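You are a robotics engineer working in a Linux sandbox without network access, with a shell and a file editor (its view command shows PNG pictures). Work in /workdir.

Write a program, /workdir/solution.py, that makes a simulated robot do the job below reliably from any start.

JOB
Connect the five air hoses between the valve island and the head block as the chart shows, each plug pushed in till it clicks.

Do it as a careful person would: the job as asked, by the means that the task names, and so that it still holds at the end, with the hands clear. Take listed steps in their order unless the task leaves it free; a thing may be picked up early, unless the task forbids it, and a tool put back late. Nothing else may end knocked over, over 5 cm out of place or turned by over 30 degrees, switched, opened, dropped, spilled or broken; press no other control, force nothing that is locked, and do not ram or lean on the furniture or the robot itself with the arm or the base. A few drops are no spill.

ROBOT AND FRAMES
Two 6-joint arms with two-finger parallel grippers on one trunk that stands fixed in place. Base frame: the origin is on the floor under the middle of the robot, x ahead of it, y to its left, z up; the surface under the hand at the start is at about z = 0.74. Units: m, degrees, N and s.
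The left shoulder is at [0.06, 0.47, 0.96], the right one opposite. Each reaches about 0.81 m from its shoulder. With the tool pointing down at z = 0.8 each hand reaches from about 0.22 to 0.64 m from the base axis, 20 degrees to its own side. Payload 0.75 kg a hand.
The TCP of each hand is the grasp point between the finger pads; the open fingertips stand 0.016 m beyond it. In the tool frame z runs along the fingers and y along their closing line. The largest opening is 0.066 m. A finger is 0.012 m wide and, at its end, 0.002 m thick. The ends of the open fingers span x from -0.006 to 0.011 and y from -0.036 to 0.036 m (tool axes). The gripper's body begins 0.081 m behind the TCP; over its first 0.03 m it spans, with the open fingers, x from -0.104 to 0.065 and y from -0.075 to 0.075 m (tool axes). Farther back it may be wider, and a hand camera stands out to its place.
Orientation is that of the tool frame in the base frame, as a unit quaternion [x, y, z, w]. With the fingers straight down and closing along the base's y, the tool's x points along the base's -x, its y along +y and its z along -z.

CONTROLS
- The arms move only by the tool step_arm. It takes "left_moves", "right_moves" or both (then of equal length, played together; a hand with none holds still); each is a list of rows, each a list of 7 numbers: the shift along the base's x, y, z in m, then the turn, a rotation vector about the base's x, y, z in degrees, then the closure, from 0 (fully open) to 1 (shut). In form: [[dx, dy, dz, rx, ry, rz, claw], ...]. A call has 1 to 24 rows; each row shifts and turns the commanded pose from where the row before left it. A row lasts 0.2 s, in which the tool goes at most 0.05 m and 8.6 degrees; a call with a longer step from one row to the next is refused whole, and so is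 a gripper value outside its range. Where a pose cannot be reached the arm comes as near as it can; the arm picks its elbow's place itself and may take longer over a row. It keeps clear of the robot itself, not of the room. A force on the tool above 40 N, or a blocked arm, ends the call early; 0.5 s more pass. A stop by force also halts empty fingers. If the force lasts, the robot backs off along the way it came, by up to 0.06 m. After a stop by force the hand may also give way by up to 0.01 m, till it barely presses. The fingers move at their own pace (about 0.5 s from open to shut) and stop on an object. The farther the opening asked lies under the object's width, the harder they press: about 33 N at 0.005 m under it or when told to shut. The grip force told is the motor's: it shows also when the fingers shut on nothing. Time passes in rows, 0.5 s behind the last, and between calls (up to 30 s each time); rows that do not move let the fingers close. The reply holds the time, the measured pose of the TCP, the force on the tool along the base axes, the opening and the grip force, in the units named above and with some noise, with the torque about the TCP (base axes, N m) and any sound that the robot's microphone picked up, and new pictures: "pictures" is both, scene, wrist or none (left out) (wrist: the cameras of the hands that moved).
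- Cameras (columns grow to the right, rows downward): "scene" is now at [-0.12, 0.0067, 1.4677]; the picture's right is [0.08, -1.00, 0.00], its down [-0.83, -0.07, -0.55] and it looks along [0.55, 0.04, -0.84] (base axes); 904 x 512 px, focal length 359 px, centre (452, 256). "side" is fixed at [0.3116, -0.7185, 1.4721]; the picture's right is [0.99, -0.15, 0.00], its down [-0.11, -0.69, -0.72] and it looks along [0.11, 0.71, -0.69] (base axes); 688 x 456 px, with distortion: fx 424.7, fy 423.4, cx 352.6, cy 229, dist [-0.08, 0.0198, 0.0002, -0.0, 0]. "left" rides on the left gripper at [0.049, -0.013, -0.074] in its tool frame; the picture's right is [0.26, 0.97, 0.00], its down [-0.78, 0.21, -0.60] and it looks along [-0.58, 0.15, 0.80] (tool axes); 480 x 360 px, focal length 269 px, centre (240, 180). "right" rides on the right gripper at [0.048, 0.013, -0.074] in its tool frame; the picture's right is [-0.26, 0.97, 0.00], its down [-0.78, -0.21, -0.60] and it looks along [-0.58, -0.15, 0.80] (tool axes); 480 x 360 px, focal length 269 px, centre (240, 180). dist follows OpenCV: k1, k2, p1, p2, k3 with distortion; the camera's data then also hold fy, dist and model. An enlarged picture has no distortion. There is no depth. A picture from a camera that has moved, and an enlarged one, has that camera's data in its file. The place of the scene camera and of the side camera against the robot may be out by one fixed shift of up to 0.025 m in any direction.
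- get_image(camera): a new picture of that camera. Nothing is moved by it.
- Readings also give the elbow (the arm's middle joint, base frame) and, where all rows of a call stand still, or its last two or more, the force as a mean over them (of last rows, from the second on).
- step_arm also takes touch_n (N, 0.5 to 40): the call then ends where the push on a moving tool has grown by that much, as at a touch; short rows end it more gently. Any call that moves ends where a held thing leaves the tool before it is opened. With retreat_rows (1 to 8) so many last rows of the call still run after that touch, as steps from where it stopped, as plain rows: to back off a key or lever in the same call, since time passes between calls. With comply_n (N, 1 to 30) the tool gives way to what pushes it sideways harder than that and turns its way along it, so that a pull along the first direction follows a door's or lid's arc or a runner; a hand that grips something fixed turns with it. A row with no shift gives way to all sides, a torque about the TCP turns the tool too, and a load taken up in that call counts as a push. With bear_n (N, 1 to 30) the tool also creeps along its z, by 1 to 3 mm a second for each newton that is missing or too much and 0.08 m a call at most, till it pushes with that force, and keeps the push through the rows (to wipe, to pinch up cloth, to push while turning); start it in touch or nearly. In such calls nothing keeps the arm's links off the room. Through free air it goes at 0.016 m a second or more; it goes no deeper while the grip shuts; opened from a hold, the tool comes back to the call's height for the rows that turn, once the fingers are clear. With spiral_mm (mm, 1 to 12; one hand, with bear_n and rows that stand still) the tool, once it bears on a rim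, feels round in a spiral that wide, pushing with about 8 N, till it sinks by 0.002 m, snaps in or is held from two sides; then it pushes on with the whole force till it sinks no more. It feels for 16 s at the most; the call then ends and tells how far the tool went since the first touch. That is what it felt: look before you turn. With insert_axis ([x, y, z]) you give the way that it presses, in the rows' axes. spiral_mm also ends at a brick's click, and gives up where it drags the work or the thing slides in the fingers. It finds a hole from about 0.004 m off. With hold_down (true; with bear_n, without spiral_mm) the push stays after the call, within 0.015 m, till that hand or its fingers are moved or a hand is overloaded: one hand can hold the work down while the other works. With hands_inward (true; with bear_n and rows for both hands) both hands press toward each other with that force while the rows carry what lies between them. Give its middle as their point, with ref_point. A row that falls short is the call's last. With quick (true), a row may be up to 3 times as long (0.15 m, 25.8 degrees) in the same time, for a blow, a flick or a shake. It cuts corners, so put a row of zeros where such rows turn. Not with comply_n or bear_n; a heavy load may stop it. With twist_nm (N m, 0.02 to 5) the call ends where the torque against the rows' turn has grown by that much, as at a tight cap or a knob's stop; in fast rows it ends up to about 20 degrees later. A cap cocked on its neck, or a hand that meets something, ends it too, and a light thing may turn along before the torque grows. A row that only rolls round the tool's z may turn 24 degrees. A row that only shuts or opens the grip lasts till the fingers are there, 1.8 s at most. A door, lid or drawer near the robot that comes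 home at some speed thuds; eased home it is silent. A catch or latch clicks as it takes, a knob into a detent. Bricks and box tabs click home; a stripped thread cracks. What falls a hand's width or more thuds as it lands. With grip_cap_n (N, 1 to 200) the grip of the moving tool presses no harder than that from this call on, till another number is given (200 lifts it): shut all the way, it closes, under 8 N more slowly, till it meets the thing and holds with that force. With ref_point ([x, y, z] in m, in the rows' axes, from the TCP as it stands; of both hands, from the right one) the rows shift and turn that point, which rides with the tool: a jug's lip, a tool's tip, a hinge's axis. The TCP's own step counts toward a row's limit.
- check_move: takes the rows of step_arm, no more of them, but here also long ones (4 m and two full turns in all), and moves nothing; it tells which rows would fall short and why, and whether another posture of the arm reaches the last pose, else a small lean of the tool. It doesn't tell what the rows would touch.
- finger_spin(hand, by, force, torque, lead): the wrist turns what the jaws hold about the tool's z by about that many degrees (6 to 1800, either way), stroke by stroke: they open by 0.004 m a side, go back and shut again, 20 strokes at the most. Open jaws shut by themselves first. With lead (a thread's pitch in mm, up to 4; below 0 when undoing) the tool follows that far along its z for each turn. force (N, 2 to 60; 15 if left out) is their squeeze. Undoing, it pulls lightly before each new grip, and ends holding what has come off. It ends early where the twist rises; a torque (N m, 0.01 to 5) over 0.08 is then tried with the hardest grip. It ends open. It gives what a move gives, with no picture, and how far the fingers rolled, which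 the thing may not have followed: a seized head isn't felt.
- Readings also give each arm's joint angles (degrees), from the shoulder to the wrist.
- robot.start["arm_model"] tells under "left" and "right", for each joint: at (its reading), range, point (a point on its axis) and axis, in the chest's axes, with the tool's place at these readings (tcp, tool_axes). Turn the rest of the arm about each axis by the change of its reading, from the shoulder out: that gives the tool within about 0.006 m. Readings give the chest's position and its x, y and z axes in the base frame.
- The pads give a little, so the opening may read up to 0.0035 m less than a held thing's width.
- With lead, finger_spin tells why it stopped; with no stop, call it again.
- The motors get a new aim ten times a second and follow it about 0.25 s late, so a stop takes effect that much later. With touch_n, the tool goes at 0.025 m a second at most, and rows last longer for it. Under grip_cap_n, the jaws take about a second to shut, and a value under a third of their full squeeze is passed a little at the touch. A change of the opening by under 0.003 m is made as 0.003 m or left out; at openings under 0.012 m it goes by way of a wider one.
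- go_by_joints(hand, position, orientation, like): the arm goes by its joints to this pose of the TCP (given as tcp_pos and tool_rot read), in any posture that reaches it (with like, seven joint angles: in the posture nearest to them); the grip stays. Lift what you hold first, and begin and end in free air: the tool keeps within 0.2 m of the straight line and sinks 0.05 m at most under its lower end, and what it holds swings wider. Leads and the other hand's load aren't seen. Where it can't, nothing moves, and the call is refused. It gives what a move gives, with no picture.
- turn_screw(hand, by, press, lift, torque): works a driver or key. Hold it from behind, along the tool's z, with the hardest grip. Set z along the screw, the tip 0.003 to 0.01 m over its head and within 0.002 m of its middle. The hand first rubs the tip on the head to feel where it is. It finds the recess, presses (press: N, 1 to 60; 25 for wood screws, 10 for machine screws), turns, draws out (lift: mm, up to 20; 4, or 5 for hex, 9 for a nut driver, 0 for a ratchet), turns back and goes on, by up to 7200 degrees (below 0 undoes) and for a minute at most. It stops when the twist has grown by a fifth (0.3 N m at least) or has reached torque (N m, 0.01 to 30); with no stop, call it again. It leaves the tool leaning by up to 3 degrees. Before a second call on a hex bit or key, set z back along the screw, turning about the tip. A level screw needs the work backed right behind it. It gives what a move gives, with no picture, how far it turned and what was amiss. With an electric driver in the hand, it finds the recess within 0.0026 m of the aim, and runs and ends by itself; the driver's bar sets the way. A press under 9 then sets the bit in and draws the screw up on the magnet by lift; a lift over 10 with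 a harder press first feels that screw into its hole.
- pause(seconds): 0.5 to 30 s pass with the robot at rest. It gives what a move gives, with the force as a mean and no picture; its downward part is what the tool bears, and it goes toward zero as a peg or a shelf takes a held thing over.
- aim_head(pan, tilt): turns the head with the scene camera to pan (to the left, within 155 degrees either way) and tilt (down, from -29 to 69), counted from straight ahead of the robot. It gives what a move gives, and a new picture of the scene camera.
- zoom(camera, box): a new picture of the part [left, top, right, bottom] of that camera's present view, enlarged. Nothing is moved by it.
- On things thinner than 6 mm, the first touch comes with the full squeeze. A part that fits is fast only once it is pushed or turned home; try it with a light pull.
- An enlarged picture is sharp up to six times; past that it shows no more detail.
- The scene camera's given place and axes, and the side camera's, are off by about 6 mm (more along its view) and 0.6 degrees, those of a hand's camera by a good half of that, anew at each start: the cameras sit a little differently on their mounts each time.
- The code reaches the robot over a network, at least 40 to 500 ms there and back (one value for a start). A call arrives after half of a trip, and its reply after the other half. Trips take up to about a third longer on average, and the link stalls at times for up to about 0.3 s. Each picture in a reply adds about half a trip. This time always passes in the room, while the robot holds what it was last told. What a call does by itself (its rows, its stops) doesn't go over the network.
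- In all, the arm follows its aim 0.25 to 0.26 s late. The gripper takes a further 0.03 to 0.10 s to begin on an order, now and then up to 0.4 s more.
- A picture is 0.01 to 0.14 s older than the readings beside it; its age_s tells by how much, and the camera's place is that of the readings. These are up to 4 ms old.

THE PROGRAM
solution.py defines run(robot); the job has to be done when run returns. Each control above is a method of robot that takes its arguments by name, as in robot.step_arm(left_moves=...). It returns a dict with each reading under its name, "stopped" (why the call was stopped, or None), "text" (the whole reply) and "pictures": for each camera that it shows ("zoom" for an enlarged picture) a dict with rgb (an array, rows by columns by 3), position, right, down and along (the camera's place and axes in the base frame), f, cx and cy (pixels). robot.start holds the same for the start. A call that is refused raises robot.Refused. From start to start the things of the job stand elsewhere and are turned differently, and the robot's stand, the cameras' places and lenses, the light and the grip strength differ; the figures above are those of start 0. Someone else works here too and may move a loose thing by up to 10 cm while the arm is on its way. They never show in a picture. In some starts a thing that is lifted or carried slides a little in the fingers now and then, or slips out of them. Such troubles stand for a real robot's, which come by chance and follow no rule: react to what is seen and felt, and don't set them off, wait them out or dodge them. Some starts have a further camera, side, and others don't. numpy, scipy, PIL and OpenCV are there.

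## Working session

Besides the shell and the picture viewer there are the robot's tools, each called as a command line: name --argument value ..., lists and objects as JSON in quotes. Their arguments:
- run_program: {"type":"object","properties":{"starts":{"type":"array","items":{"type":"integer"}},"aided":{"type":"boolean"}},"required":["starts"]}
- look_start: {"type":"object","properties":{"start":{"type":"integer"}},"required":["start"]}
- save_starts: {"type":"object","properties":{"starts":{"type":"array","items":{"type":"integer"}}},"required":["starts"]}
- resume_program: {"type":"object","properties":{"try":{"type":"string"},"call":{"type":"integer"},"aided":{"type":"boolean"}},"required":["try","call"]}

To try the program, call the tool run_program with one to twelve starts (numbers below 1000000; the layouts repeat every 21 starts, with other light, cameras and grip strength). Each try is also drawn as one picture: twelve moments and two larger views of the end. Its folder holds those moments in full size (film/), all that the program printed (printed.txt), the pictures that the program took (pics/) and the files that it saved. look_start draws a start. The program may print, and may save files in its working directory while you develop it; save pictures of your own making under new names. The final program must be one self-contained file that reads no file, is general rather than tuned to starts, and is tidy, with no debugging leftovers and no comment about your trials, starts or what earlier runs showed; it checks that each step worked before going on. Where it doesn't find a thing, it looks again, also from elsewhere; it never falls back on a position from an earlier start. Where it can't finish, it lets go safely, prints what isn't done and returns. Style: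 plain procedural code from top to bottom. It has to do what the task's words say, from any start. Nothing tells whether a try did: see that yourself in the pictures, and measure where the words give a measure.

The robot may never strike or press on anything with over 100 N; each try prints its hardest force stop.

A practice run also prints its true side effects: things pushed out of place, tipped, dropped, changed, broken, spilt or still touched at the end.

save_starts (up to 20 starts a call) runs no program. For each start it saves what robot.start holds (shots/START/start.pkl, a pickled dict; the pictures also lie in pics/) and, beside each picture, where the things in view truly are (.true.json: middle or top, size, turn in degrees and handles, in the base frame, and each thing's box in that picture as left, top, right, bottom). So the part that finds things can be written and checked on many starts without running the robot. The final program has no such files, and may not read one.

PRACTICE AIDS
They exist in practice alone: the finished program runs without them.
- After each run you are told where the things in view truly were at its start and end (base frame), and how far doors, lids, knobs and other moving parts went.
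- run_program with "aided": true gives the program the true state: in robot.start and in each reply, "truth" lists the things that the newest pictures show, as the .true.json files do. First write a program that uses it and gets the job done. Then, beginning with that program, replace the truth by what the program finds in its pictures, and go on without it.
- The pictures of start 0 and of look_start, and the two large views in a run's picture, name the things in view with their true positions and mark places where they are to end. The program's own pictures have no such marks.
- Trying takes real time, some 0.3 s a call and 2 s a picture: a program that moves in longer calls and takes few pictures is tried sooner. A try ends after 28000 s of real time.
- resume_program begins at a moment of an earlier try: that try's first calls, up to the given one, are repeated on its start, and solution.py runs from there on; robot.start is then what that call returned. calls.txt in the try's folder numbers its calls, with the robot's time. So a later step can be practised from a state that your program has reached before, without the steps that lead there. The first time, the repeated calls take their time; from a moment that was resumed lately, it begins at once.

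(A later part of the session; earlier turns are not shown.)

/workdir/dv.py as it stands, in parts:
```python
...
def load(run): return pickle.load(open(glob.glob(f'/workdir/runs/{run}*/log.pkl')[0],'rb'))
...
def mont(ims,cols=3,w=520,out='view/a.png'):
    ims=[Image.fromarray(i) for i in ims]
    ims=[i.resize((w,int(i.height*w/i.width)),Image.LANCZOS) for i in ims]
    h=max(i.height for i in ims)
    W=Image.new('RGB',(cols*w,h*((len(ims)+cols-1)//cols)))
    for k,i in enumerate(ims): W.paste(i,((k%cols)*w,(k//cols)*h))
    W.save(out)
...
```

run_program --starts '[20,122,123,124,126,127,128,129,130,131,132,133]' --aided false

```text
start 20: the program ran to its end; ended at 1128 s after 619 calls; force stops 0; side effects: none; picture: runs/022_start20/film.png
truly, at the start (base frame, m): red hose middle [0.349, -0.03, 0.743]; red plug middle [0.344, 0.227, 0.747], turned 1.0 degrees; red plug middle [0.35, -0.287, 0.747], turned 1.0 degrees; blue hose middle [0.44, 0.073, 0.743]; blue plug middle [0.46, 0.329, 0.747], turned -4.0 degrees; blue plug middle [0.424, -0.183, 0.747], turned -4.0 degrees; yellow hose middle [0.242, 0.008, 0.743]; yellow plug middle [0.254, 0.265, 0.747], turned -3.0 degrees; yellow plug middle [0.229, -0.249, 0.747], turned -3.0 degrees; green hose middle [0.467, -0.049, 0.743]; green plug middle [0.466, 0.208, 0.747], turned 0.0 degrees; green plug middle [0.467, -0.306, 0.747], turned 0.0 degrees; black hose middle [0.31, -0.002, 0.743]; black plug middle [0.303, 0.255, 0.747], turned 1.0 degrees; black plug middle [0.314, -0.259, 0.747], turned 1.0 degrees; splitter cube middle [0.505, -0.34, 0.752], turned -90.0 degrees
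truly, at the end (base frame, m): red hose middle [0.405, 0.077, 0.763]; red plug middle [0.52, 0.226, 0.78], turned -91.0 degrees; red plug middle [0.52, -0.06, 0.78], turned 90.0 degrees; blue hose middle [0.417, 0.078, 0.762]; blue plug middle [0.52, 0.184, 0.78], turned -91.0 degrees; blue plug middle [0.52, -0.018, 0.78], turned 90.0 degrees; yellow hose middle [0.412, -0.021, 0.763]; yellow plug middle [0.52, 0.142, 0.78], turned -90.0 degrees; yellow plug middle [0.52, -0.186, 0.78], turned 90.0 degrees; green hose middle [0.404, 0.0, 0.76]; green plug middle [0.52, 0.1, 0.78], turned -90.0 degrees; green plug middle [0.52, -0.102, 0.78], turned 89.0 degrees; black hose middle [0.394, -0.038, 0.761]; black plug middle [0.52, 0.058, 0.78], turned -91.0 degrees; black plug middle [0.52, -0.144, 0.78], turned 89.0 degrees; cube seat middle [0.505, -0.415, 0.753], turned -90.0 degrees
All five hoses are connected.

start 122: the program ran to its end; ended at 2832 s after 1630 calls; force stops 0; side effects: none; picture: runs/022_start122/film.png
truly, at the start (base frame, m): red hose middle [0.276, 0.086, 0.744]; red plug middle [0.301, 0.34, 0.747], turned -4.0 degrees; red plug middle [0.197, -0.154, 0.747], turned -32.0 degrees; blue hose middle [0.437, 0.038, 0.743]; blue plug middle [0.451, 0.294, 0.747], turned -3.0 degrees; blue plug middle [0.427, -0.219, 0.747], turned -3.0 degrees; yellow hose middle [0.249, -0.042, 0.743]; yellow plug middle [0.221, 0.214, 0.747], turned 6.0 degrees; yellow plug middle [0.276, -0.297, 0.747], turned 5.0 degrees; green hose middle [0.493, 0.061, 0.743]; green plug middle [0.503, 0.318, 0.747], turned -2.0 degrees; green plug middle [0.483, -0.196, 0.747], turned -2.0 degrees; black hose middle [0.357, 0.081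, 0.743]; black plug middle [0.351, 0.338, 0.747], turned 1.0 degrees; black plug middle [0.359, -0.176, 0.747], turned 1.0 degrees; splitter cube middle [0.505, -0.34, 0.752], turned -90.0 degrees
truly, at the end (base frame, m): red hose middle [0.318, 0.128, 0.754]; red plug middle [0.52, 0.225, 0.78], turned -88.0 degrees; red plug middle [0.143, 0.104, 0.644], turned 85.0 degrees; blue hose middle [0.399, 0.056, 0.756]; blue plug middle [0.52, 0.184, 0.78], turned -88.0 degrees; blue plug middle [0.52, -0.018, 0.78], turned 92.0 degrees; yellow hose middle [0.426, 0.002, 0.764]; yellow plug middle [0.52, 0.142, 0.78], turned -88.0 degrees; yellow plug middle [0.52, -0.185, 0.78], turned 89.0 degrees; green hose middle [0.419, 0.039, 0.758]; green plug middle [0.52, 0.1, 0.78], turned -91.0 degrees; green plug middle [0.52, -0.102, 0.78], turned 90.0 degrees; black hose middle [0.421, 0.01, 0.76]; black plug middle [0.52, 0.058, 0.78], turned -91.0 degrees; black plug middle [0.52, -0.144, 0.78], turned 90.0 degrees; cube seat middle [0.505, -0.415, 0.753], turned -90.0 degrees
Not done: the red hose is not connected to the head block.

start 123: the program ran to its end; ended at 1064 s after 646 calls; force stops 0; side effects: none; picture: runs/022_start123/film.png
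truly, at the start (base frame, m): red hose middle [0.341, -0.014, 0.743]; red plug middle [0.338, 0.243, 0.747], turned 0.0 degrees; red plug middle [0.34, -0.271, 0.747], turned 0.0 degrees; blue hose middle [0.477, -0.077, 0.743]; blue plug middle [0.435, 0.177, 0.747], turned 10.0 degrees; blue plug middle [0.522, -0.33, 0.747], turned 10.0 degrees; yellow hose middle [0.244, -0.125, 0.743]; yellow plug middle [0.23, 0.132, 0.747], turned 3.0 degrees; yellow plug middle [0.257, -0.381, 0.747], turned 3.0 degrees; green hose middle [0.404, -0.039, 0.743]; green plug middle [0.375, 0.216, 0.747], turned 6.0 degrees; green plug middle [0.432, -0.295, 0.747], turned 6.0 degrees; black hose middle [0.277, -0.033, 0.743]; black plug middle [0.278, 0.224, 0.747], turned -1.0 degrees; black plug middle [0.271, -0.29, 0.747], turned -1.0 degrees; splitter cube middle [0.505, -0.39, 0.752], turned -90.0 degrees
truly, at the end (base frame, m): red hose middle [0.405, 0.032, 0.765]; red plug middle [0.52, 0.176, 0.78], turned -92.0 degrees; red plug middle [0.52, -0.11, 0.78], turned 89.0 degrees; blue hose middle [0.404, -0.003, 0.761]; blue plug middle [0.52, 0.134, 0.78], turned -90.0 degrees; blue plug middle [0.52, -0.068, 0.78], turned 89.0 degrees; yellow hose middle [0.414, -0.067, 0.761]; yellow plug middle [0.52, 0.092, 0.78], turned -91.0 degrees; yellow plug middle [0.52, -0.236, 0.78], turned 91.0 degrees; green hose middle [0.404, -0.044, 0.759]; green plug middle [0.52, 0.05, 0.78], turned -92.0 degrees; green plug middle [0.52, -0.152, 0.78], turned -90.0 degrees; black hose middle [0.4, -0.068, 0.759]; black plug middle [0.52, 0.008, 0.78], turned -90.0 degrees; black plug middle [0.52, -0.194, 0.78], turned -89.0 degrees; cube seat middle [0.505, -0.465, 0.753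], turned -90.0 degrees
All five hoses are connected.

start 124: the program ran to its end; ended at 1270 s after 746 calls; force stops 0; side effects: none; picture: runs/022_start124/film.png
truly, at the start (base frame, m): red hose middle [0.331, -0.096, 0.743]; red plug middle [0.318, 0.16, 0.747], turned 2.0 degrees; red plug middle [0.34, -0.353, 0.747], turned 2.0 degrees; blue hose middle [0.455, 0.029, 0.743]; blue plug middle [0.49, 0.284, 0.747], turned -7.0 degrees; blue plug middle [0.423, -0.226, 0.747], turned -7.0 degrees; yellow hose middle [0.221, 0.006, 0.743]; yellow plug middle [0.227, 0.263, 0.747], turned -1.0 degrees; yellow plug middle [0.216, -0.251, 0.747], turned -1.0 degrees; green hose middle [0.394, -0.024, 0.743]; green plug middle [0.412, 0.233, 0.747], turned -4.0 degrees; green plug middle [0.375, -0.28, 0.747], turned -4.0 degrees; black hose middle [0.293, -0.009, 0.743]; black plug middle [0.281, 0.248, 0.747], turned 2.0 degrees; black plug middle [0.301, -0.266, 0.747], turned 2.0 degrees; splitter cube middle [0.505, -0.39, 0.752], turned -90.0 degrees
truly, at the end (base frame, m): red hose middle [0.404, 0.033, 0.764]; red plug middle [0.52, 0.176, 0.78], turned -92.0 degrees; red plug middle [0.52, -0.11, 0.78], turned 89.0 degrees; blue hose middle [0.405, 0.007, 0.757]; blue plug middle [0.52, 0.134, 0.78], turned -91.0 degrees; blue plug middle [0.52, -0.068, 0.78], turned 90.0 degrees; yellow hose middle [0.414, -0.071, 0.76]; yellow plug middle [0.52, 0.092, 0.78], turned -90.0 degrees; yellow plug middle [0.52, -0.236, 0.78], turned 90.0 degrees; green hose middle [0.397, -0.055, 0.759]; green plug middle [0.52, 0.051, 0.78], turned -92.0 degrees; green plug middle [0.52, -0.152, 0.78], turned -91.0 degrees;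 black hose middle [0.396, -0.078, 0.761]; black plug middle [0.52, 0.008, 0.78], turned -91.0 degrees; black plug middle [0.52, -0.194, 0.78], turned -90.0 degrees; cube seat middle [0.505, -0.465, 0.753], turned -90.0 degrees
All five hoses are connected.

start 126: the program ran to its end; ended at 1150 s after 679 calls; force stops 0; side effects: none; picture: runs/022_start126/film.png
truly, at the start (base frame, m): red hose middle [0.395, -0.145, 0.743]; red plug middle [0.379, 0.11, 0.747], turned -4.0 degrees; red plug middle [0.428, -0.4, 0.747], turned 9.0 degrees; blue hose middle [0.485, 0.017, 0.743]; blue plug middle [0.542, 0.267, 0.747], turned -13.0 degrees; blue plug middle [0.43, -0.234, 0.747], turned -18.0 degrees; yellow hose middle [0.243, 0.028, 0.743]; yellow plug middle [0.246, 0.285, 0.747], turned -1.0 degrees; yellow plug middle [0.239, -0.229, 0.747], turned -1.0 degrees; green hose middle [0.431, -0.064, 0.743]; green plug middle [0.384, 0.189, 0.747], turned 8.0 degrees; green plug middle [0.488, -0.314, 0.747], turned 13.0 degrees; black hose middle [0.334, 0.021, 0.743]; black plug middle [0.373, 0.275, 0.747], turned -16.0 degrees; black plug middle [0.298, -0.233, 0.747], turned -9.0 degrees; splitter cube middle [0.505, -0.39, 0.752], turned -90.0 degrees
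truly, at the end (base frame, m): red hose middle [0.406, 0.024, 0.76]; red plug middle [0.52, 0.176, 0.78], turned -90.0 degrees; red plug middle [0.52, -0.11, 0.78], turned 88.0 degrees; blue hose middle [0.395, 0.037, 0.76]; blue plug middle [0.52, 0.134, 0.78], turned -90.0 degrees; blue plug middle [0.52, -0.068, 0.78], turned 91.0 degrees; yellow hose middle [0.413, -0.071, 0.763]; yellow plug middle [0.52, 0.092, 0.78], turned -90.0 degrees; yellow plug middle [0.52, -0.236, 0.78], turned 89.0 degrees; green hose middle [0.397, -0.055, 0.758]; green plug middle [0.52, 0.05, 0.78], turned -90.0 degrees; green plug middle [0.52, -0.152, 0.78], turned 89.0 degrees; black hose middle [0.393, -0.087, 0.762]; black plug middle [0.52, 0.008, 0.78], turned -90.0 degrees; black plug middle [0.52, -0.194, 0.78], turned -90.0 degrees; cube seat middle [0.505, -0.465, 0.753], turned -90.0 degrees
All five hoses are connected.

start 127: the program ran to its end; ended at 1063 s after 639 calls; force stops 0; side effects: none; picture: runs/022_start127/film.png
truly, at the start (base frame, m): red hose middle [0.35, -0.008, 0.743]; red plug middle [0.356, 0.249, 0.747], turned -2.0 degrees; red plug middle [0.339, -0.265, 0.747], turned -2.0 degrees; blue hose middle [0.458, 0.119, 0.743]; blue plug middle [0.428, 0.374, 0.747], turned 7.0 degrees; blue plug middle [0.492, -0.136, 0.747], turned 7.0 degrees; yellow hose middle [0.245, 0.133, 0.743]; yellow plug middle [0.269, 0.388, 0.747], turned -5.0 degrees; yellow plug middle [0.221, -0.123, 0.747], turned -5.0 degrees; green hose middle [0.389, 0.055, 0.743]; green plug middle [0.397, 0.312, 0.747], turned -2.0 degrees; green plug middle [0.38, -0.202, 0.747], turned -2.0 degrees; black hose middle [0.281, 0.042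, 0.743]; black plug middle [0.293, 0.299, 0.747], turned -3.0 degrees; black plug middle [0.265, -0.215, 0.747], turned -3.0 degrees; splitter cube middle [0.505, -0.29, 0.752], turned -90.0 degrees
truly, at the end (base frame, m): red hose middle [0.405, 0.128, 0.763]; red plug middle [0.52, 0.276, 0.78], turned -90.0 degrees; red plug middle [0.52, -0.01, 0.78], turned 86.0 degrees; blue hose middle [0.409, 0.094, 0.764]; blue plug middle [0.52, 0.234, 0.78], turned -90.0 degrees; blue plug middle [0.52, 0.032, 0.78], turned -94.0 degrees; yellow hose middle [0.411, 0.027, 0.761]; yellow plug middle [0.52, 0.192, 0.78], turned -90.0 degrees; yellow plug middle [0.52, -0.136, 0.78], turned 90.0 degrees; green hose middle [0.407, 0.052, 0.76]; green plug middle [0.52, 0.15, 0.78], turned -91.0 degrees; green plug middle [0.52, -0.052, 0.78], turned -91.0 degrees; black hose middle [0.405, 0.01, 0.758]; black plug middle [0.52, 0.108, 0.78], turned -90.0 degrees; black plug middle [0.52, -0.094, 0.78], turned 90.0 degrees; cube seat middle [0.505, -0.365, 0.753], turned -90.0 degrees
All five hoses are connected.

start 128: the program ran to its end; ended at 918 s after 578 calls; force stops 0; side effects: none; picture: runs/022_start128/film.png
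truly, at the start (base frame, m): red hose middle [0.337, -0.028, 0.743]; red plug middle [0.334, 0.229, 0.747], turned 0.0 degrees; red plug middle [0.336, -0.285, 0.747], turned 0.0 degrees; blue hose middle [0.441, -0.094, 0.743]; blue plug middle [0.438, 0.163, 0.747], turned 1.0 degrees; blue plug middle [0.448, -0.351, 0.747], turned 1.0 degrees; yellow hose middle [0.284, -0.141, 0.743]; yellow plug middle [0.259, 0.112, 0.747], turned 0.0 degrees; yellow plug middle [0.31, -0.394, 0.747], turned 2.0 degrees; green hose middle [0.403, -0.02, 0.743]; green plug middle [0.392, 0.237, 0.747], turned 2.0 degrees; green plug middle [0.412, -0.277, 0.747], turned 2.0 degrees; black hose middle [0.299, 0.016, 0.744]; black plug middle [0.29, 0.27, 0.747], turned -2.0 degrees; black plug middle [0.262, -0.232, 0.747], turned -24.0 degrees
truly, at the end (base frame, m): red hose middle [0.404, 0.031, 0.764]; red plug middle [0.52, 0.176, 0.78], turned -90.0 degrees; red plug middle [0.52, -0.11, 0.78], turned 89.0 degrees; blue hose middle [0.397, 0.011, 0.759]; blue plug middle [0.52, 0.134, 0.78], turned -90.0 degrees; blue plug middle [0.52, -0.068, 0.78], turned 91.0 degrees; yellow hose middle [0.413, -0.069, 0.765]; yellow plug middle [0.52, 0.092, 0.78], turned -90.0 degrees; yellow plug middle [0.52, -0.236, 0.78], turned 90.0 degrees; green hose middle [0.403, -0.039, 0.759]; green plug middle [0.52, 0.05, 0.78], turned -90.0 degrees; green plug middle [0.52, -0.152, 0.78], turned -90.0 degrees; black hose middle [0.401, -0.076, 0.758]; black plug middle [0.52, 0.008, 0.78], turned -91.0 degrees; black plug middle [0.52, -0.194, 0.78], turned 90.0 degrees; cube seat middle [0.505, -0.465, 0.753], turned -90.0 degrees
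All five hoses are connected.

start 129: the program ran to its end; ended at 1089 s after 669 calls; force stops 0; side effects: none; picture: runs/022_start129/film.png
truly, at the start (base frame, m): red hose middle [0.355, -0.102, 0.743]; red plug middle [0.328, 0.153, 0.747], turned 6.0 degrees; red plug middle [0.379, -0.359, 0.747], turned 6.0 degrees; blue hose middle [0.453, -0.028, 0.744]; blue plug middle [0.461, 0.229, 0.747], turned -2.0 degrees; blue plug middle [0.443, -0.285, 0.747], turned -1.0 degrees; yellow hose middle [0.224, -0.006, 0.743]; yellow plug middle [0.223, 0.251, 0.747], turned 0.0 degrees; yellow plug middle [0.224, -0.263, 0.747], turned 0.0 degrees; green hose middle [0.428, -0.014, 0.743]; green plug middle [0.376, 0.238, 0.747], turned 12.0 degrees; green plug middle [0.484, -0.265, 0.747], turned 13.0 degrees; black hose middle [0.284, 0.015, 0.743]; black plug middle [0.3, 0.272, 0.747], turned -4.0 degrees; black plug middle [0.264, -0.241, 0.747], turned -4.0 degrees; splitter cube middle [0.505, -0.39, 0.752], turned -90.0 degrees
truly, at the end (base frame, m): red hose middle [0.409, 0.014, 0.765]; red plug middle [0.52, 0.176, 0.78], turned -92.0 degrees; red plug middle [0.52, -0.11, 0.78], turned 90.0 degrees; blue hose middle [0.403, 0.004, 0.761]; blue plug middle [0.52, 0.134, 0.78], turned -90.0 degrees; blue plug middle [0.52, -0.068, 0.78], turned 90.0 degrees; yellow hose middle [0.412, -0.071, 0.765]; yellow plug middle [0.52, 0.092, 0.78], turned -90.0 degrees; yellow plug middle [0.52, -0.236, 0.78], turned -90.0 degrees; green hose middle [0.4, -0.041, 0.759]; green plug middle [0.52, 0.05, 0.78], turned -90.0 degrees; green plug middle [0.52, -0.152, 0.78], turned -88.0 degrees; black hose middle [0.394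, -0.087, 0.759]; black plug middle [0.52, 0.008, 0.78], turned -90.0 degrees; black plug middle [0.52, -0.194, 0.78], turned -89.0 degrees; cube seat middle [0.505, -0.465, 0.753], turned -90.0 degrees
All five hoses are connected.

start 130: the program ran to its end; ended at 1053 s after 633 calls; force stops 0; side effects: none; picture: runs/022_start130/film.png
truly, at the start (base frame, m): red hose middle [0.347, 0.033, 0.744]; red plug middle [0.371, 0.287, 0.747], turned -1.0 degrees; red plug middle [0.322, -0.219, 0.747], turned 6.0 degrees; blue hose middle [0.42, -0.079, 0.743]; blue plug middle [0.354, 0.166, 0.747], turned 23.0 degrees; blue plug middle [0.439, -0.334, 0.747], turned 1.0 degrees; yellow hose middle [0.234, -0.059, 0.743]; yellow plug middle [0.255, 0.197, 0.747], turned -5.0 degrees; yellow plug middle [0.213, -0.315, 0.747], turned -5.0 degrees; green hose middle [0.459, 0.022, 0.743]; green plug middle [0.421, 0.276, 0.747], turned 11.0 degrees; green plug middle [0.493, -0.232, 0.747], turned 8.0 degrees; black hose middle [0.346, -0.046, 0.743]; black plug middle [0.3, 0.206, 0.747], turned 8.0 degrees; black plug middle [0.389, -0.299, 0.747], turned 10.0 degrees; splitter cube middle [0.505, -0.39, 0.752], turned -90.0 degrees
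truly, at the end (base frame, m): red hose middle [0.405, 0.025, 0.761]; red plug middle [0.52, 0.176, 0.78], turned -91.0 degrees; red plug middle [0.52, -0.11, 0.78], turned 90.0 degrees; blue hose middle [0.409, 0.003, 0.767]; blue plug middle [0.52, 0.134, 0.78], turned -90.0 degrees; blue plug middle [0.52, -0.068, 0.78], turned 89.0 degrees; yellow hose middle [0.413, -0.07, 0.76]; yellow plug middle [0.52, 0.092, 0.78], turned -90.0 degrees; yellow plug middle [0.52, -0.236, 0.78], turned 90.0 degrees; green hose middle [0.398, -0.054, 0.757]; green plug middle [0.52, 0.05, 0.78], turned -90.0 degrees; green plug middle [0.52, -0.152, 0.78], turned -90.0 degrees; black hose middle [0.396, -0.079, 0.762]; black plug middle [0.52, 0.008, 0.78], turned -90.0 degrees; black plug middle [0.52, -0.194, 0.78], turned -89.0 degrees; cube seat middle [0.505, -0.465, 0.753], turned -90.0 degrees
All five hoses are connected.

start 131: the program ran to its end; ended at 1196 s after 639 calls; force stops 0; side effects: none; picture: runs/022_start131/film.png
truly, at the start (base frame, m): red hose middle [0.34, 0.01, 0.743]; red plug middle [0.335, 0.267, 0.747], turned 0.0 degrees; red plug middle [0.34, -0.247, 0.747], turned 1.0 degrees; blue hose middle [0.495, 0.017, 0.743]; blue plug middle [0.517, 0.273, 0.747], turned -5.0 degrees; blue plug middle [0.475, -0.24, 0.747], turned -5.0 degrees; yellow hose middle [0.309, -0.126, 0.743]; yellow plug middle [0.311, 0.131, 0.747], turned 0.0 degrees; yellow plug middle [0.307, -0.383, 0.747], turned 0.0 degrees; green hose middle [0.455, -0.108, 0.743]; green plug middle [0.495, 0.146, 0.747], turned -9.0 degrees; green plug middle [0.415, -0.362, 0.747], turned -9.0 degrees; black hose middle [0.255, -0.05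, 0.743]; black plug middle [0.287, 0.205, 0.747], turned -8.0 degrees; black plug middle [0.22, -0.304, 0.747], turned -8.0 degrees; splitter cube middle [0.505, -0.39, 0.752], turned -90.0 degrees
truly, at the end (base frame, m): red hose middle [0.404, 0.032, 0.763]; red plug middle [0.52, 0.176, 0.78], turned -90.0 degrees; red plug middle [0.52, -0.11, 0.78], turned 89.0 degrees; blue hose middle [0.4, 0.007, 0.758]; blue plug middle [0.52, 0.134, 0.78], turned -91.0 degrees; blue plug middle [0.52, -0.068, 0.78], turned 90.0 degrees; yellow hose middle [0.412, -0.07, 0.768]; yellow plug middle [0.52, 0.092, 0.78], turned -90.0 degrees; yellow plug middle [0.52, -0.236, 0.78], turned 89.0 degrees; green hose middle [0.395, -0.049, 0.76]; green plug middle [0.52, 0.05, 0.78], turned -90.0 degrees; green plug middle [0.52, -0.152, 0.78], turned 90.0 degrees; black hose middle [0.398, -0.085, 0.758]; black plug middle [0.52, 0.008, 0.78], turned -90.0 degrees; black plug middle [0.52, -0.194, 0.78], turned 90.0 degrees; cube seat middle [0.505, -0.465, 0.753], turned -90.0 degrees
All five hoses are connected.

start 132: the program ran to its end; ended at 936 s after 602 calls; force stops 0; side effects: none; picture: runs/022_start132/film.png
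truly, at the start (base frame, m): red hose middle [0.453, -0.148, 0.744]; red plug middle [0.512, 0.101, 0.747], turned -25.0 degrees; red plug middle [0.408, -0.401, 0.747], turned -9.0 degrees; blue hose middle [0.484, -0.041, 0.743]; blue plug middle [0.483, 0.216, 0.747], turned -1.0 degrees; blue plug middle [0.489, -0.298, 0.747], turned 1.0 degrees; yellow hose middle [0.264, -0.104, 0.743]; yellow plug middle [0.271, 0.153, 0.747], turned -2.0 degrees; yellow plug middle [0.257, -0.361, 0.747], turned -1.0 degrees; green hose middle [0.395, -0.036, 0.743]; green plug middle [0.408, 0.221, 0.747], turned -3.0 degrees; green plug middle [0.381, -0.293, 0.747], turned -3.0 degrees; black hose middle [0.296, 0.02, 0.743]; black plug middle [0.309, 0.276, 0.747], turned -4.0 degrees; black plug middle [0.307, -0.236, 0.747], turned 12.0 degrees
truly, at the end (base frame, m): red hose middle [0.419, 0.003, 0.759]; red plug middle [0.52, 0.176, 0.78], turned -90.0 degrees; red plug middle [0.52, -0.11, 0.78], turned 89.0 degrees; blue hose middle [0.394, 0.027, 0.758]; blue plug middle [0.52, 0.134, 0.78], turned -90.0 degrees; blue plug middle [0.52, -0.068, 0.78], turned 90.0 degrees; yellow hose middle [0.415, -0.063, 0.765]; yellow plug middle [0.52, 0.092, 0.78], turned -91.0 degrees; yellow plug middle [0.52, -0.236, 0.78], turned 90.0 degrees; green hose middle [0.397, -0.031, 0.76]; green plug middle [0.52, 0.05, 0.78], turned -90.0 degrees; green plug middle [0.52, -0.152, 0.78], turned -90.0 degrees; black hose middle [0.393, -0.086, 0.762]; black plug middle [0.52, 0.008, 0.78], turned -91.0 degrees; black plug middle [0.52, -0.194, 0.78], turned -88.0 degrees; cube seat middle [0.505, -0.465, 0.753], turned -90.0 degrees
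All five hoses are connected.

start 133: the program ran to its end; ended at 1912 s after 1111 calls; force stops 1, the hardest at 40 N; side effects: none; picture: runs/022_start133/film.png
truly, at the start (base frame, m): red hose middle [0.349, -0.112, 0.746]; red plug middle [0.34, 0.142, 0.747], turned 175.0 degrees; red plug middle [0.408, -0.361, 0.747], turned 17.0 degrees; blue hose middle [0.456, -0.005, 0.744]; blue plug middle [0.435, 0.251, 0.747], turned 3.0 degrees; blue plug middle [0.488, -0.26, 0.747], turned 3.0 degrees; yellow hose middle [0.295, 0.034, 0.743]; yellow plug middle [0.325, 0.289, 0.747], turned -7.0 degrees; yellow plug middle [0.266, -0.221, 0.747], turned -7.0 degrees; green hose middle [0.458, -0.058, 0.743]; green plug middle [0.473, 0.196, 0.747], turned 0.0 degrees; green plug middle [0.434, -0.312, 0.747], turned -1.0 degrees; black hose middle [0.398, -0.129, 0.743]; black plug middle [0.461, 0.119, 0.747], turned -24.0 degrees; black plug middle [0.341, -0.38, 0.747], turned -10.0 degrees; splitter cube middle [0.505, -0.39, 0.752], turned -90.0 degrees
truly, at the end (base frame, m): red hose middle [0.41, 0.026, 0.758]; red plug middle [0.52, 0.176, 0.78], turned -90.0 degrees; red plug middle [0.52, -0.11, 0.78], turned 90.0 degrees; blue hose middle [0.41, 0.026, 0.765]; blue plug middle [0.52, 0.134, 0.78], turned -90.0 degrees; blue plug middle [0.52, -0.068, 0.78], turned 89.0 degrees; yellow hose middle [0.414, -0.062, 0.76]; yellow plug middle [0.52, 0.092, 0.78], turned -89.0 degrees; yellow plug middle [0.52, -0.236, 0.78], turned -92.0 degrees; green hose middle [0.418, -0.001, 0.765]; green plug middle [0.52, 0.05, 0.78], turned 90.0 degrees; green plug middle [0.52, -0.152, 0.78], turned -91.0 degrees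; black hose middle [0.423, -0.041, 0.763]; black plug middle [0.52, 0.008, 0.78], turned -89.0 degrees; black plug middle [0.52, -0.194, 0.78], turned -90.0 degrees; cube seat middle [0.505, -0.465, 0.753], turned -90.0 degrees
All five hoses are connected.
```

View /workdir/runs/022_start122/film.png

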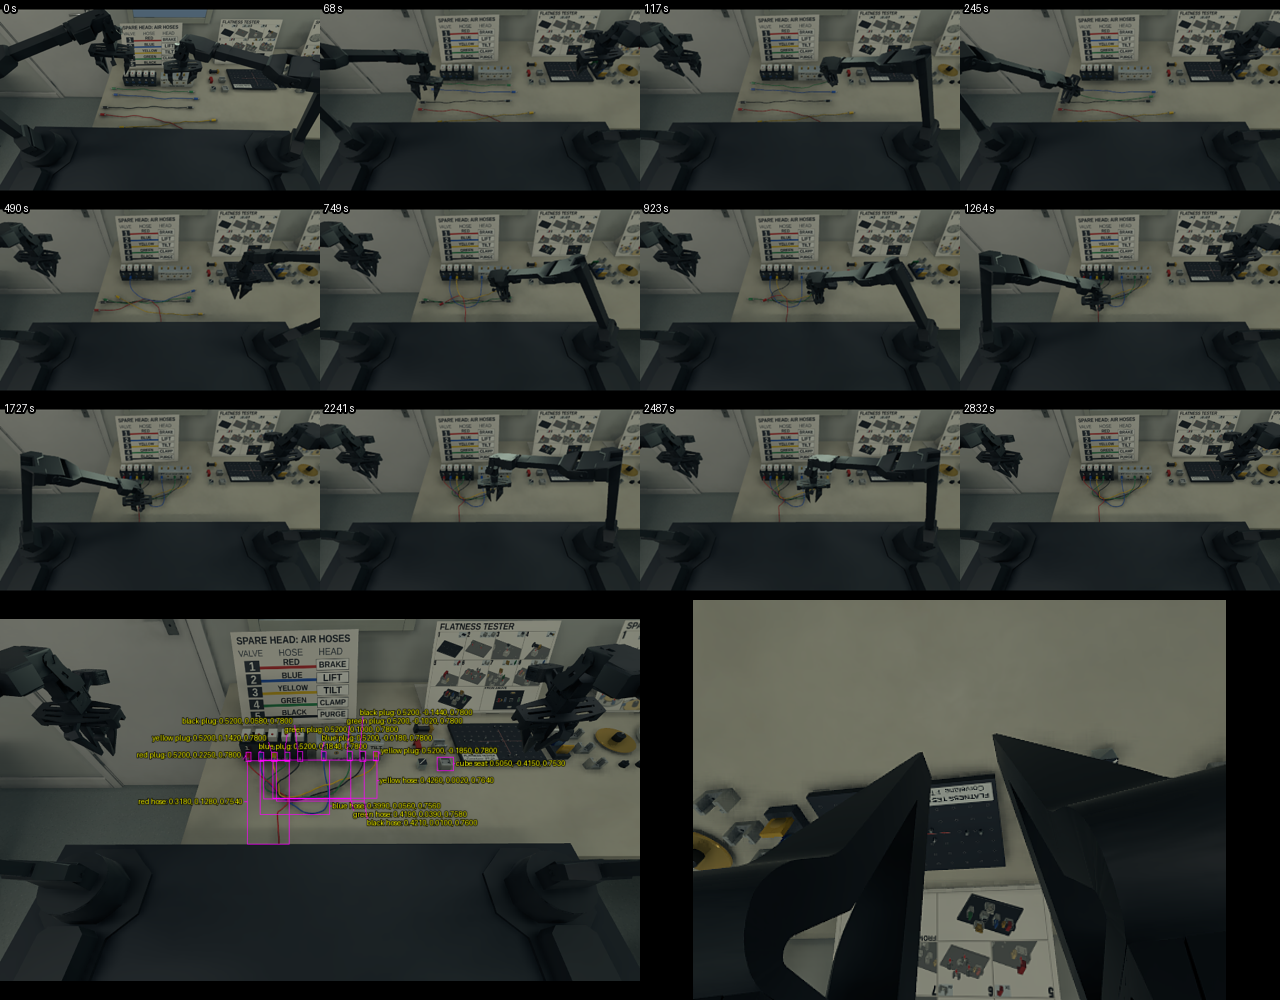

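```bash
cd /workdir; ls runs/022_start122 | head; ls runs/022_start122/pics | wc -l; ls runs/022_start122/pics | head -8; sed -n 50,56p runs/022_start122/calls.txt | cut -c1-250; cat dv.py | head -60
```

```text
calls.txt
film
film.png
pics
printed.txt
solution.py
818
000_left.json
000_left.png
000_right.json
000_right.png
000_scene.json
000_scene.png
000_side.json
000_side.png
50 68.0 s step_arm
51 68.0 s get_image
52 71.3 s step_arm
53 74.0 s step_arm
54 74.0 s get_image
55 76.3 s step_arm
56 76.4 s get_image
import pickle,glob,cv2,numpy as np,os,sys
from PIL import Image
for f in sorted(glob.glob('/workdir/src/*.py')): exec(open(f).read())
def DEBUG(*a,**k): pass
np.set_printoptions(precision=3,suppress=True,linewidth=200)
for f in ('view/a.png','view/b.png'):
    if os.path.exists(f): os.remove(f)
def load(run): return pickle.load(open(glob.glob(f'/workdir/runs/{run}*/log.pkl')[0],'rb'))
def rgb(e): return cv2.imdecode(list(e['pics'].values())[0]['jpg'],cv2.IMREAD_UNCHANGED)
def fpic(L,ev): return {**ev['cam'],'rgb':rgb(L[ev['n']])}
def drawn(L,E,n,gam=.65,k=2):
    im=rgb(L[n]);im=(255*(im/255.)**gam).astype('uint8')
    if im.shape[1]>500:k=1
    im=cv2.resize(im,None,fx=k,fy=k,interpolation=cv2.INTER_CUBIC)
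    for ev in E:
        if ev['kind']=='fit' and ev['n']==n:
            for e in project(ev['cam'],ev['edges'])*k-.5:
                cv2.line(im,tuple((e[0]*16).astype(int)),tuple((e[1]*16).astype(int)),(0,255,255),1,cv2.LINE_AA,4)
    cv2.putText(im,str(n),(5,35),0,1.2,(255,0,255),2)
    return im
def mont(ims,cols=3,w=520,out='view/a.png'):
    ims=[Image.fromarray(i) for i in ims]
    ims=[i.resize((w,int(i.height*w/i.width)),Image.LANCZOS) for i in ims]
    h=max(i.height for i in ims)
    W=Image.new('RGB',(cols*w,h*((len(ims)+cols-1)//cols)))
    for k,i in enumerate(ims): W.paste(i,((k%cols)*w,(k//cols)*h))
    W.save(out)
def calls(L,E,lo,hi,side):
    for e in L[lo:hi+1]:
        n=e['n'];kw=e['call'][1]
        if side+'_moves' not in kw: print(n,e['call'][0],kw.get('camera','')); continue
        mv=[ev for ev in E if ev['kind']=='move' and ev['n']==n]
        print(n,len(kw[side+'_moves']),'rows',np.array(e[side+'_tcp_pos']),np.round(e[side+'_joint angles']).astype(int),e[side+'_wrist_force'],'STOP' if e['stopped'] else '',*(('goal',mv[0]['p'],'sag',np.degrees(mv[0]['sag']).round(1)) if mv else ()))
def tables(L): return [e['n'] for e in L if e['call'][0]=='zoom' and e['call'][1]['camera']=='scene'][2:]
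def sc(L,n):
    n=min(tables(L),key=lambda m:abs(m-n))
    im=(255*(rgb(L[n])/255.)**.7).astype('uint8');im=np.ascontiguousarray(im[20:410,100:780]);cv2.putText(im,str(n),(5,35),0,1.2,(255,0,255),2);return im
def hands(L,E,lo,hi): return [drawn(L,E,n) for n in range(lo,min(hi+1,len(L))) if L[n]['pics'] and L[n]['call'][1].get('camera')!='scene']
if __name__=='__main__':
    ims=[]
    for a in sys.argv[1:]:
        if '_' in a: L,E=load(a)
        elif '-' in a:
            lo,hi=map(int,a.split('-'));ims+=[drawn(L,E,n) for n in range(lo,min(hi+1,len(L))) if L[n]['pics']]
        else: ims.append(drawn(L,E,int(a)))
    c=2 if len(ims)<=4 else 3 if len(ims)<=9 else 4
    mont(ims,c,1560//c if c>2 else 700)
```

```bash
cd /workdir; ls runs/022_start122/pics | sed -n 9,20p; cat runs/022_start122/pics/$(ls runs/022_start122/pics | grep zoom.json | sed -n 1p); cat > fv.py <<'E'
"""pictures of a final-build run"""
import glob,json,sys,numpy as np,cv2
from PIL import Image
from dv import mont
def pics(run):
    out=[]
    for f in sorted(glob.glob(f'/workdir/runs/{run}/pics/*.json')):
        if 'true' in f: continue
        j=json.load(open(f)); j['file']=f[:-5]+'.png'; j['name']=f.split('/')[-1][:-5]; out.append(j)
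    return out
def img(j,gam=.7,crop=False):
    im=np.array(Image.open(j['file']).convert('RGB')); im=(255*(im/255.)**gam).astype('uint8')
    if crop: im=np.ascontiguousarray(im[20:410,100:780])
    cv2.putText(im,j['name'][:4]+' %d'%j.get('t',0),(5,35),0,1.2,(255,0,255),2); return im
def tables(P): return [j for j in P if 'zoom' in j['name'] and j['position'][2]>1.3][2:]
E
python3 - <<'E'
from fv import *
P=pics('022_start122'); T=tables(P); print(len(T),[j['name'] for j in T])
mont([img(j,crop=True) for j in T[:12]],3,520)
E
```

```text
003_left.json
003_left.png
006_left.json
006_left.png
008_left.json
008_left.png
013_right.json
013_right.png
015_right.json
015_right.png
018_right.json
018_right.png
{"position": [-0.1103, -0.0, 1.4784], "right": [-0.0008, -1.0, 0.0], "down": [-0.7668, 0.0006, -0.6418], "along": [0.6418, -0.0005, -0.7668], "f": 1174.6, "cx": 452.7, "cy": 325.7, "age_s": 0.025}50 ['058_zoom', '1023_zoom', '1051_zoom', '1080_zoom', '1108_zoom', '1137_zoom', '114_zoom', '1165_zoom', '1194_zoom', '1222_zoom', '1251_zoom', '1279_zoom', '1308_zoom', '1336_zoom', '1365_zoom', '1394_zoom', '139_zoom', '1422_zoom', '1451_zoom', '1479_zoom', '1507_zoom', '1536_zoom', '1564_zoom', '1593_zoom', '1621_zoom', '1649_zoom', '1678_zoom', '185_zoom', '219_zoom', '229_zoom', '263_zoom', '317_zoom', '369_zoom', '420_zoom', '470_zoom', '520_zoom', '570_zoom', '619_zoom', '669_zoom', '718_zoom', '754_zoom', '779_zoom', '808_zoom', '842_zoom', '856_zoom', '880_zoom', '908_zoom', '937_zoom', '965_zoom', '994_zoom']
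```

View /workdir/view/a.png

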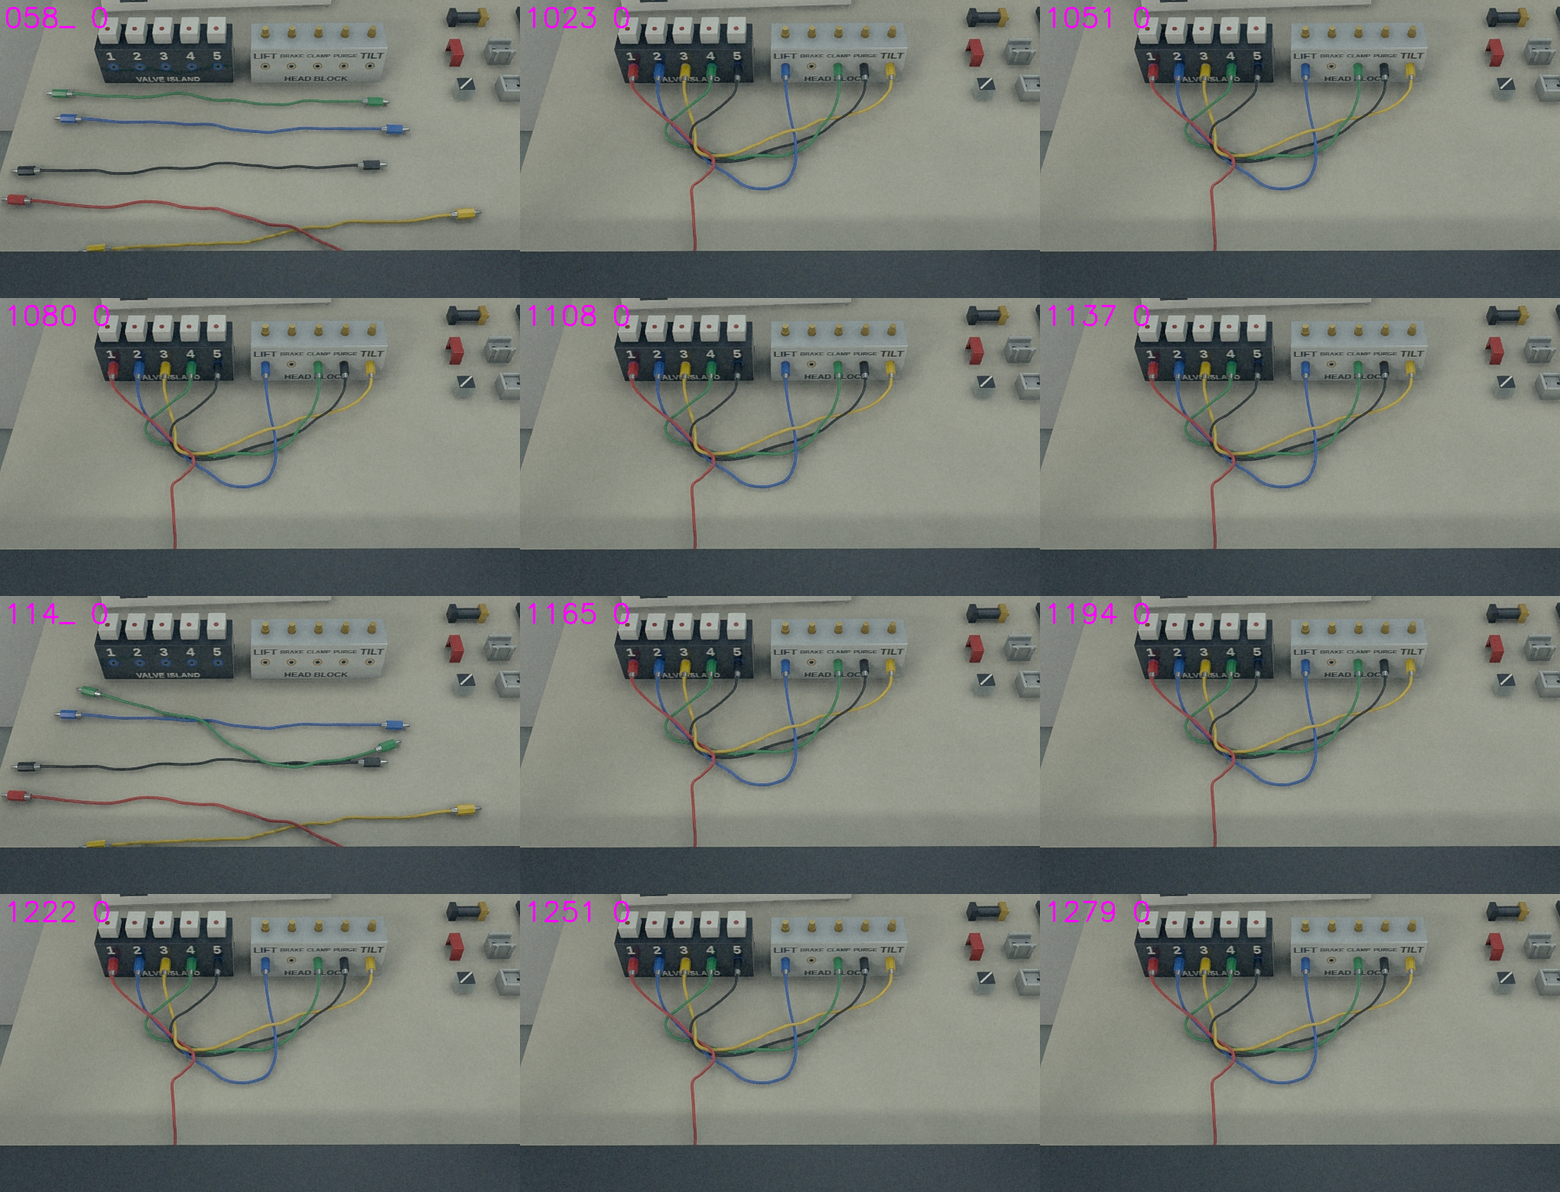

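```bash
cd /workdir; sed -i "s/    return out$/    return sorted(out,key=lambda j:int(j['name'].split('_')[0]))/" fv.py; python3 - <<'E'
from fv import *
P=pics('022_start122'); T=tables(P); print([j['name'][:-5] for j in T])
mont([img(j,crop=True) for j in T[2:11]+T[16:22]],3,520)
E
sed -n 850,915p runs/022_start122/calls.txt | awk '{printf "%s:%s:%s ", $1,$2,substr($4,1,4)}'
```

```text
['058', '114', '139', '185', '219', '229', '263', '317', '369', '420', '470', '520', '570', '619', '669', '718', '754', '779', '808', '842', '856', '880', '908', '937', '965', '994', '1023', '1051', '1080', '1108', '1137', '1165', '1194', '1222', '1251', '1279', '1308', '1336', '1365', '1394', '1422', '1451', '1479', '1507', '1536', '1564', '1593', '1621', '1649', '1678']
850:1460.6:get_ 851:1463.9:step 852:1464.0:get_ 853:1468.0:step 854:1470.2:step 855:1470.3:get_ 856:1473.2:step 857:1473.3:get_ 858:1477.1:step 859:1478.7:step 860:1482.0:step 861:1483.5:step 862:1483.6:get_ 863:1485.6:step 864:1487.0:step 865:1488.2:step 866:1489.4:step 867:1490.6:step 868:1491.9:step 869:1493.1:step 870:1494.3:step 871:1495.7:step 872:1497.5:step 873:1500.9:step 874:1501.0:zoom 875:1506.2:step 876:1506.3:get_ 877:1508.7:step 878:1508.8:get_ 879:1512.1:step 880:1512.2:get_ 881:1516.2:step 882:1518.4:step 883:1518.5:get_ 884:1521.4:step 885:1521.5:get_ 886:1525.3:step 887:1527.1:step 888:1530.5:step 889:1531.9:step 890:1532.0:get_ 891:1534.0:step 892:1535.6:step 893:1536.8:step 894:1538.0:step 895:1539.2:step 896:1540.5:step 897:1541.7:step 898:1543.0:step 899:1544.2:step 900:1546.0:step 901:1549.4:step 902:1549.5:zoom 903:1554.9:step 904:1555.0:get_ 905:1557.4:step 906:1557.5:get_ 907:1560.9:step 908:1561.0:get_ 909:1564.9:step 910:1567.2:step 911:1567.3:get_ 912:1570.2:step 913:1570.3:get_ 914:1574.1:step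 915:1575.7:step 
```

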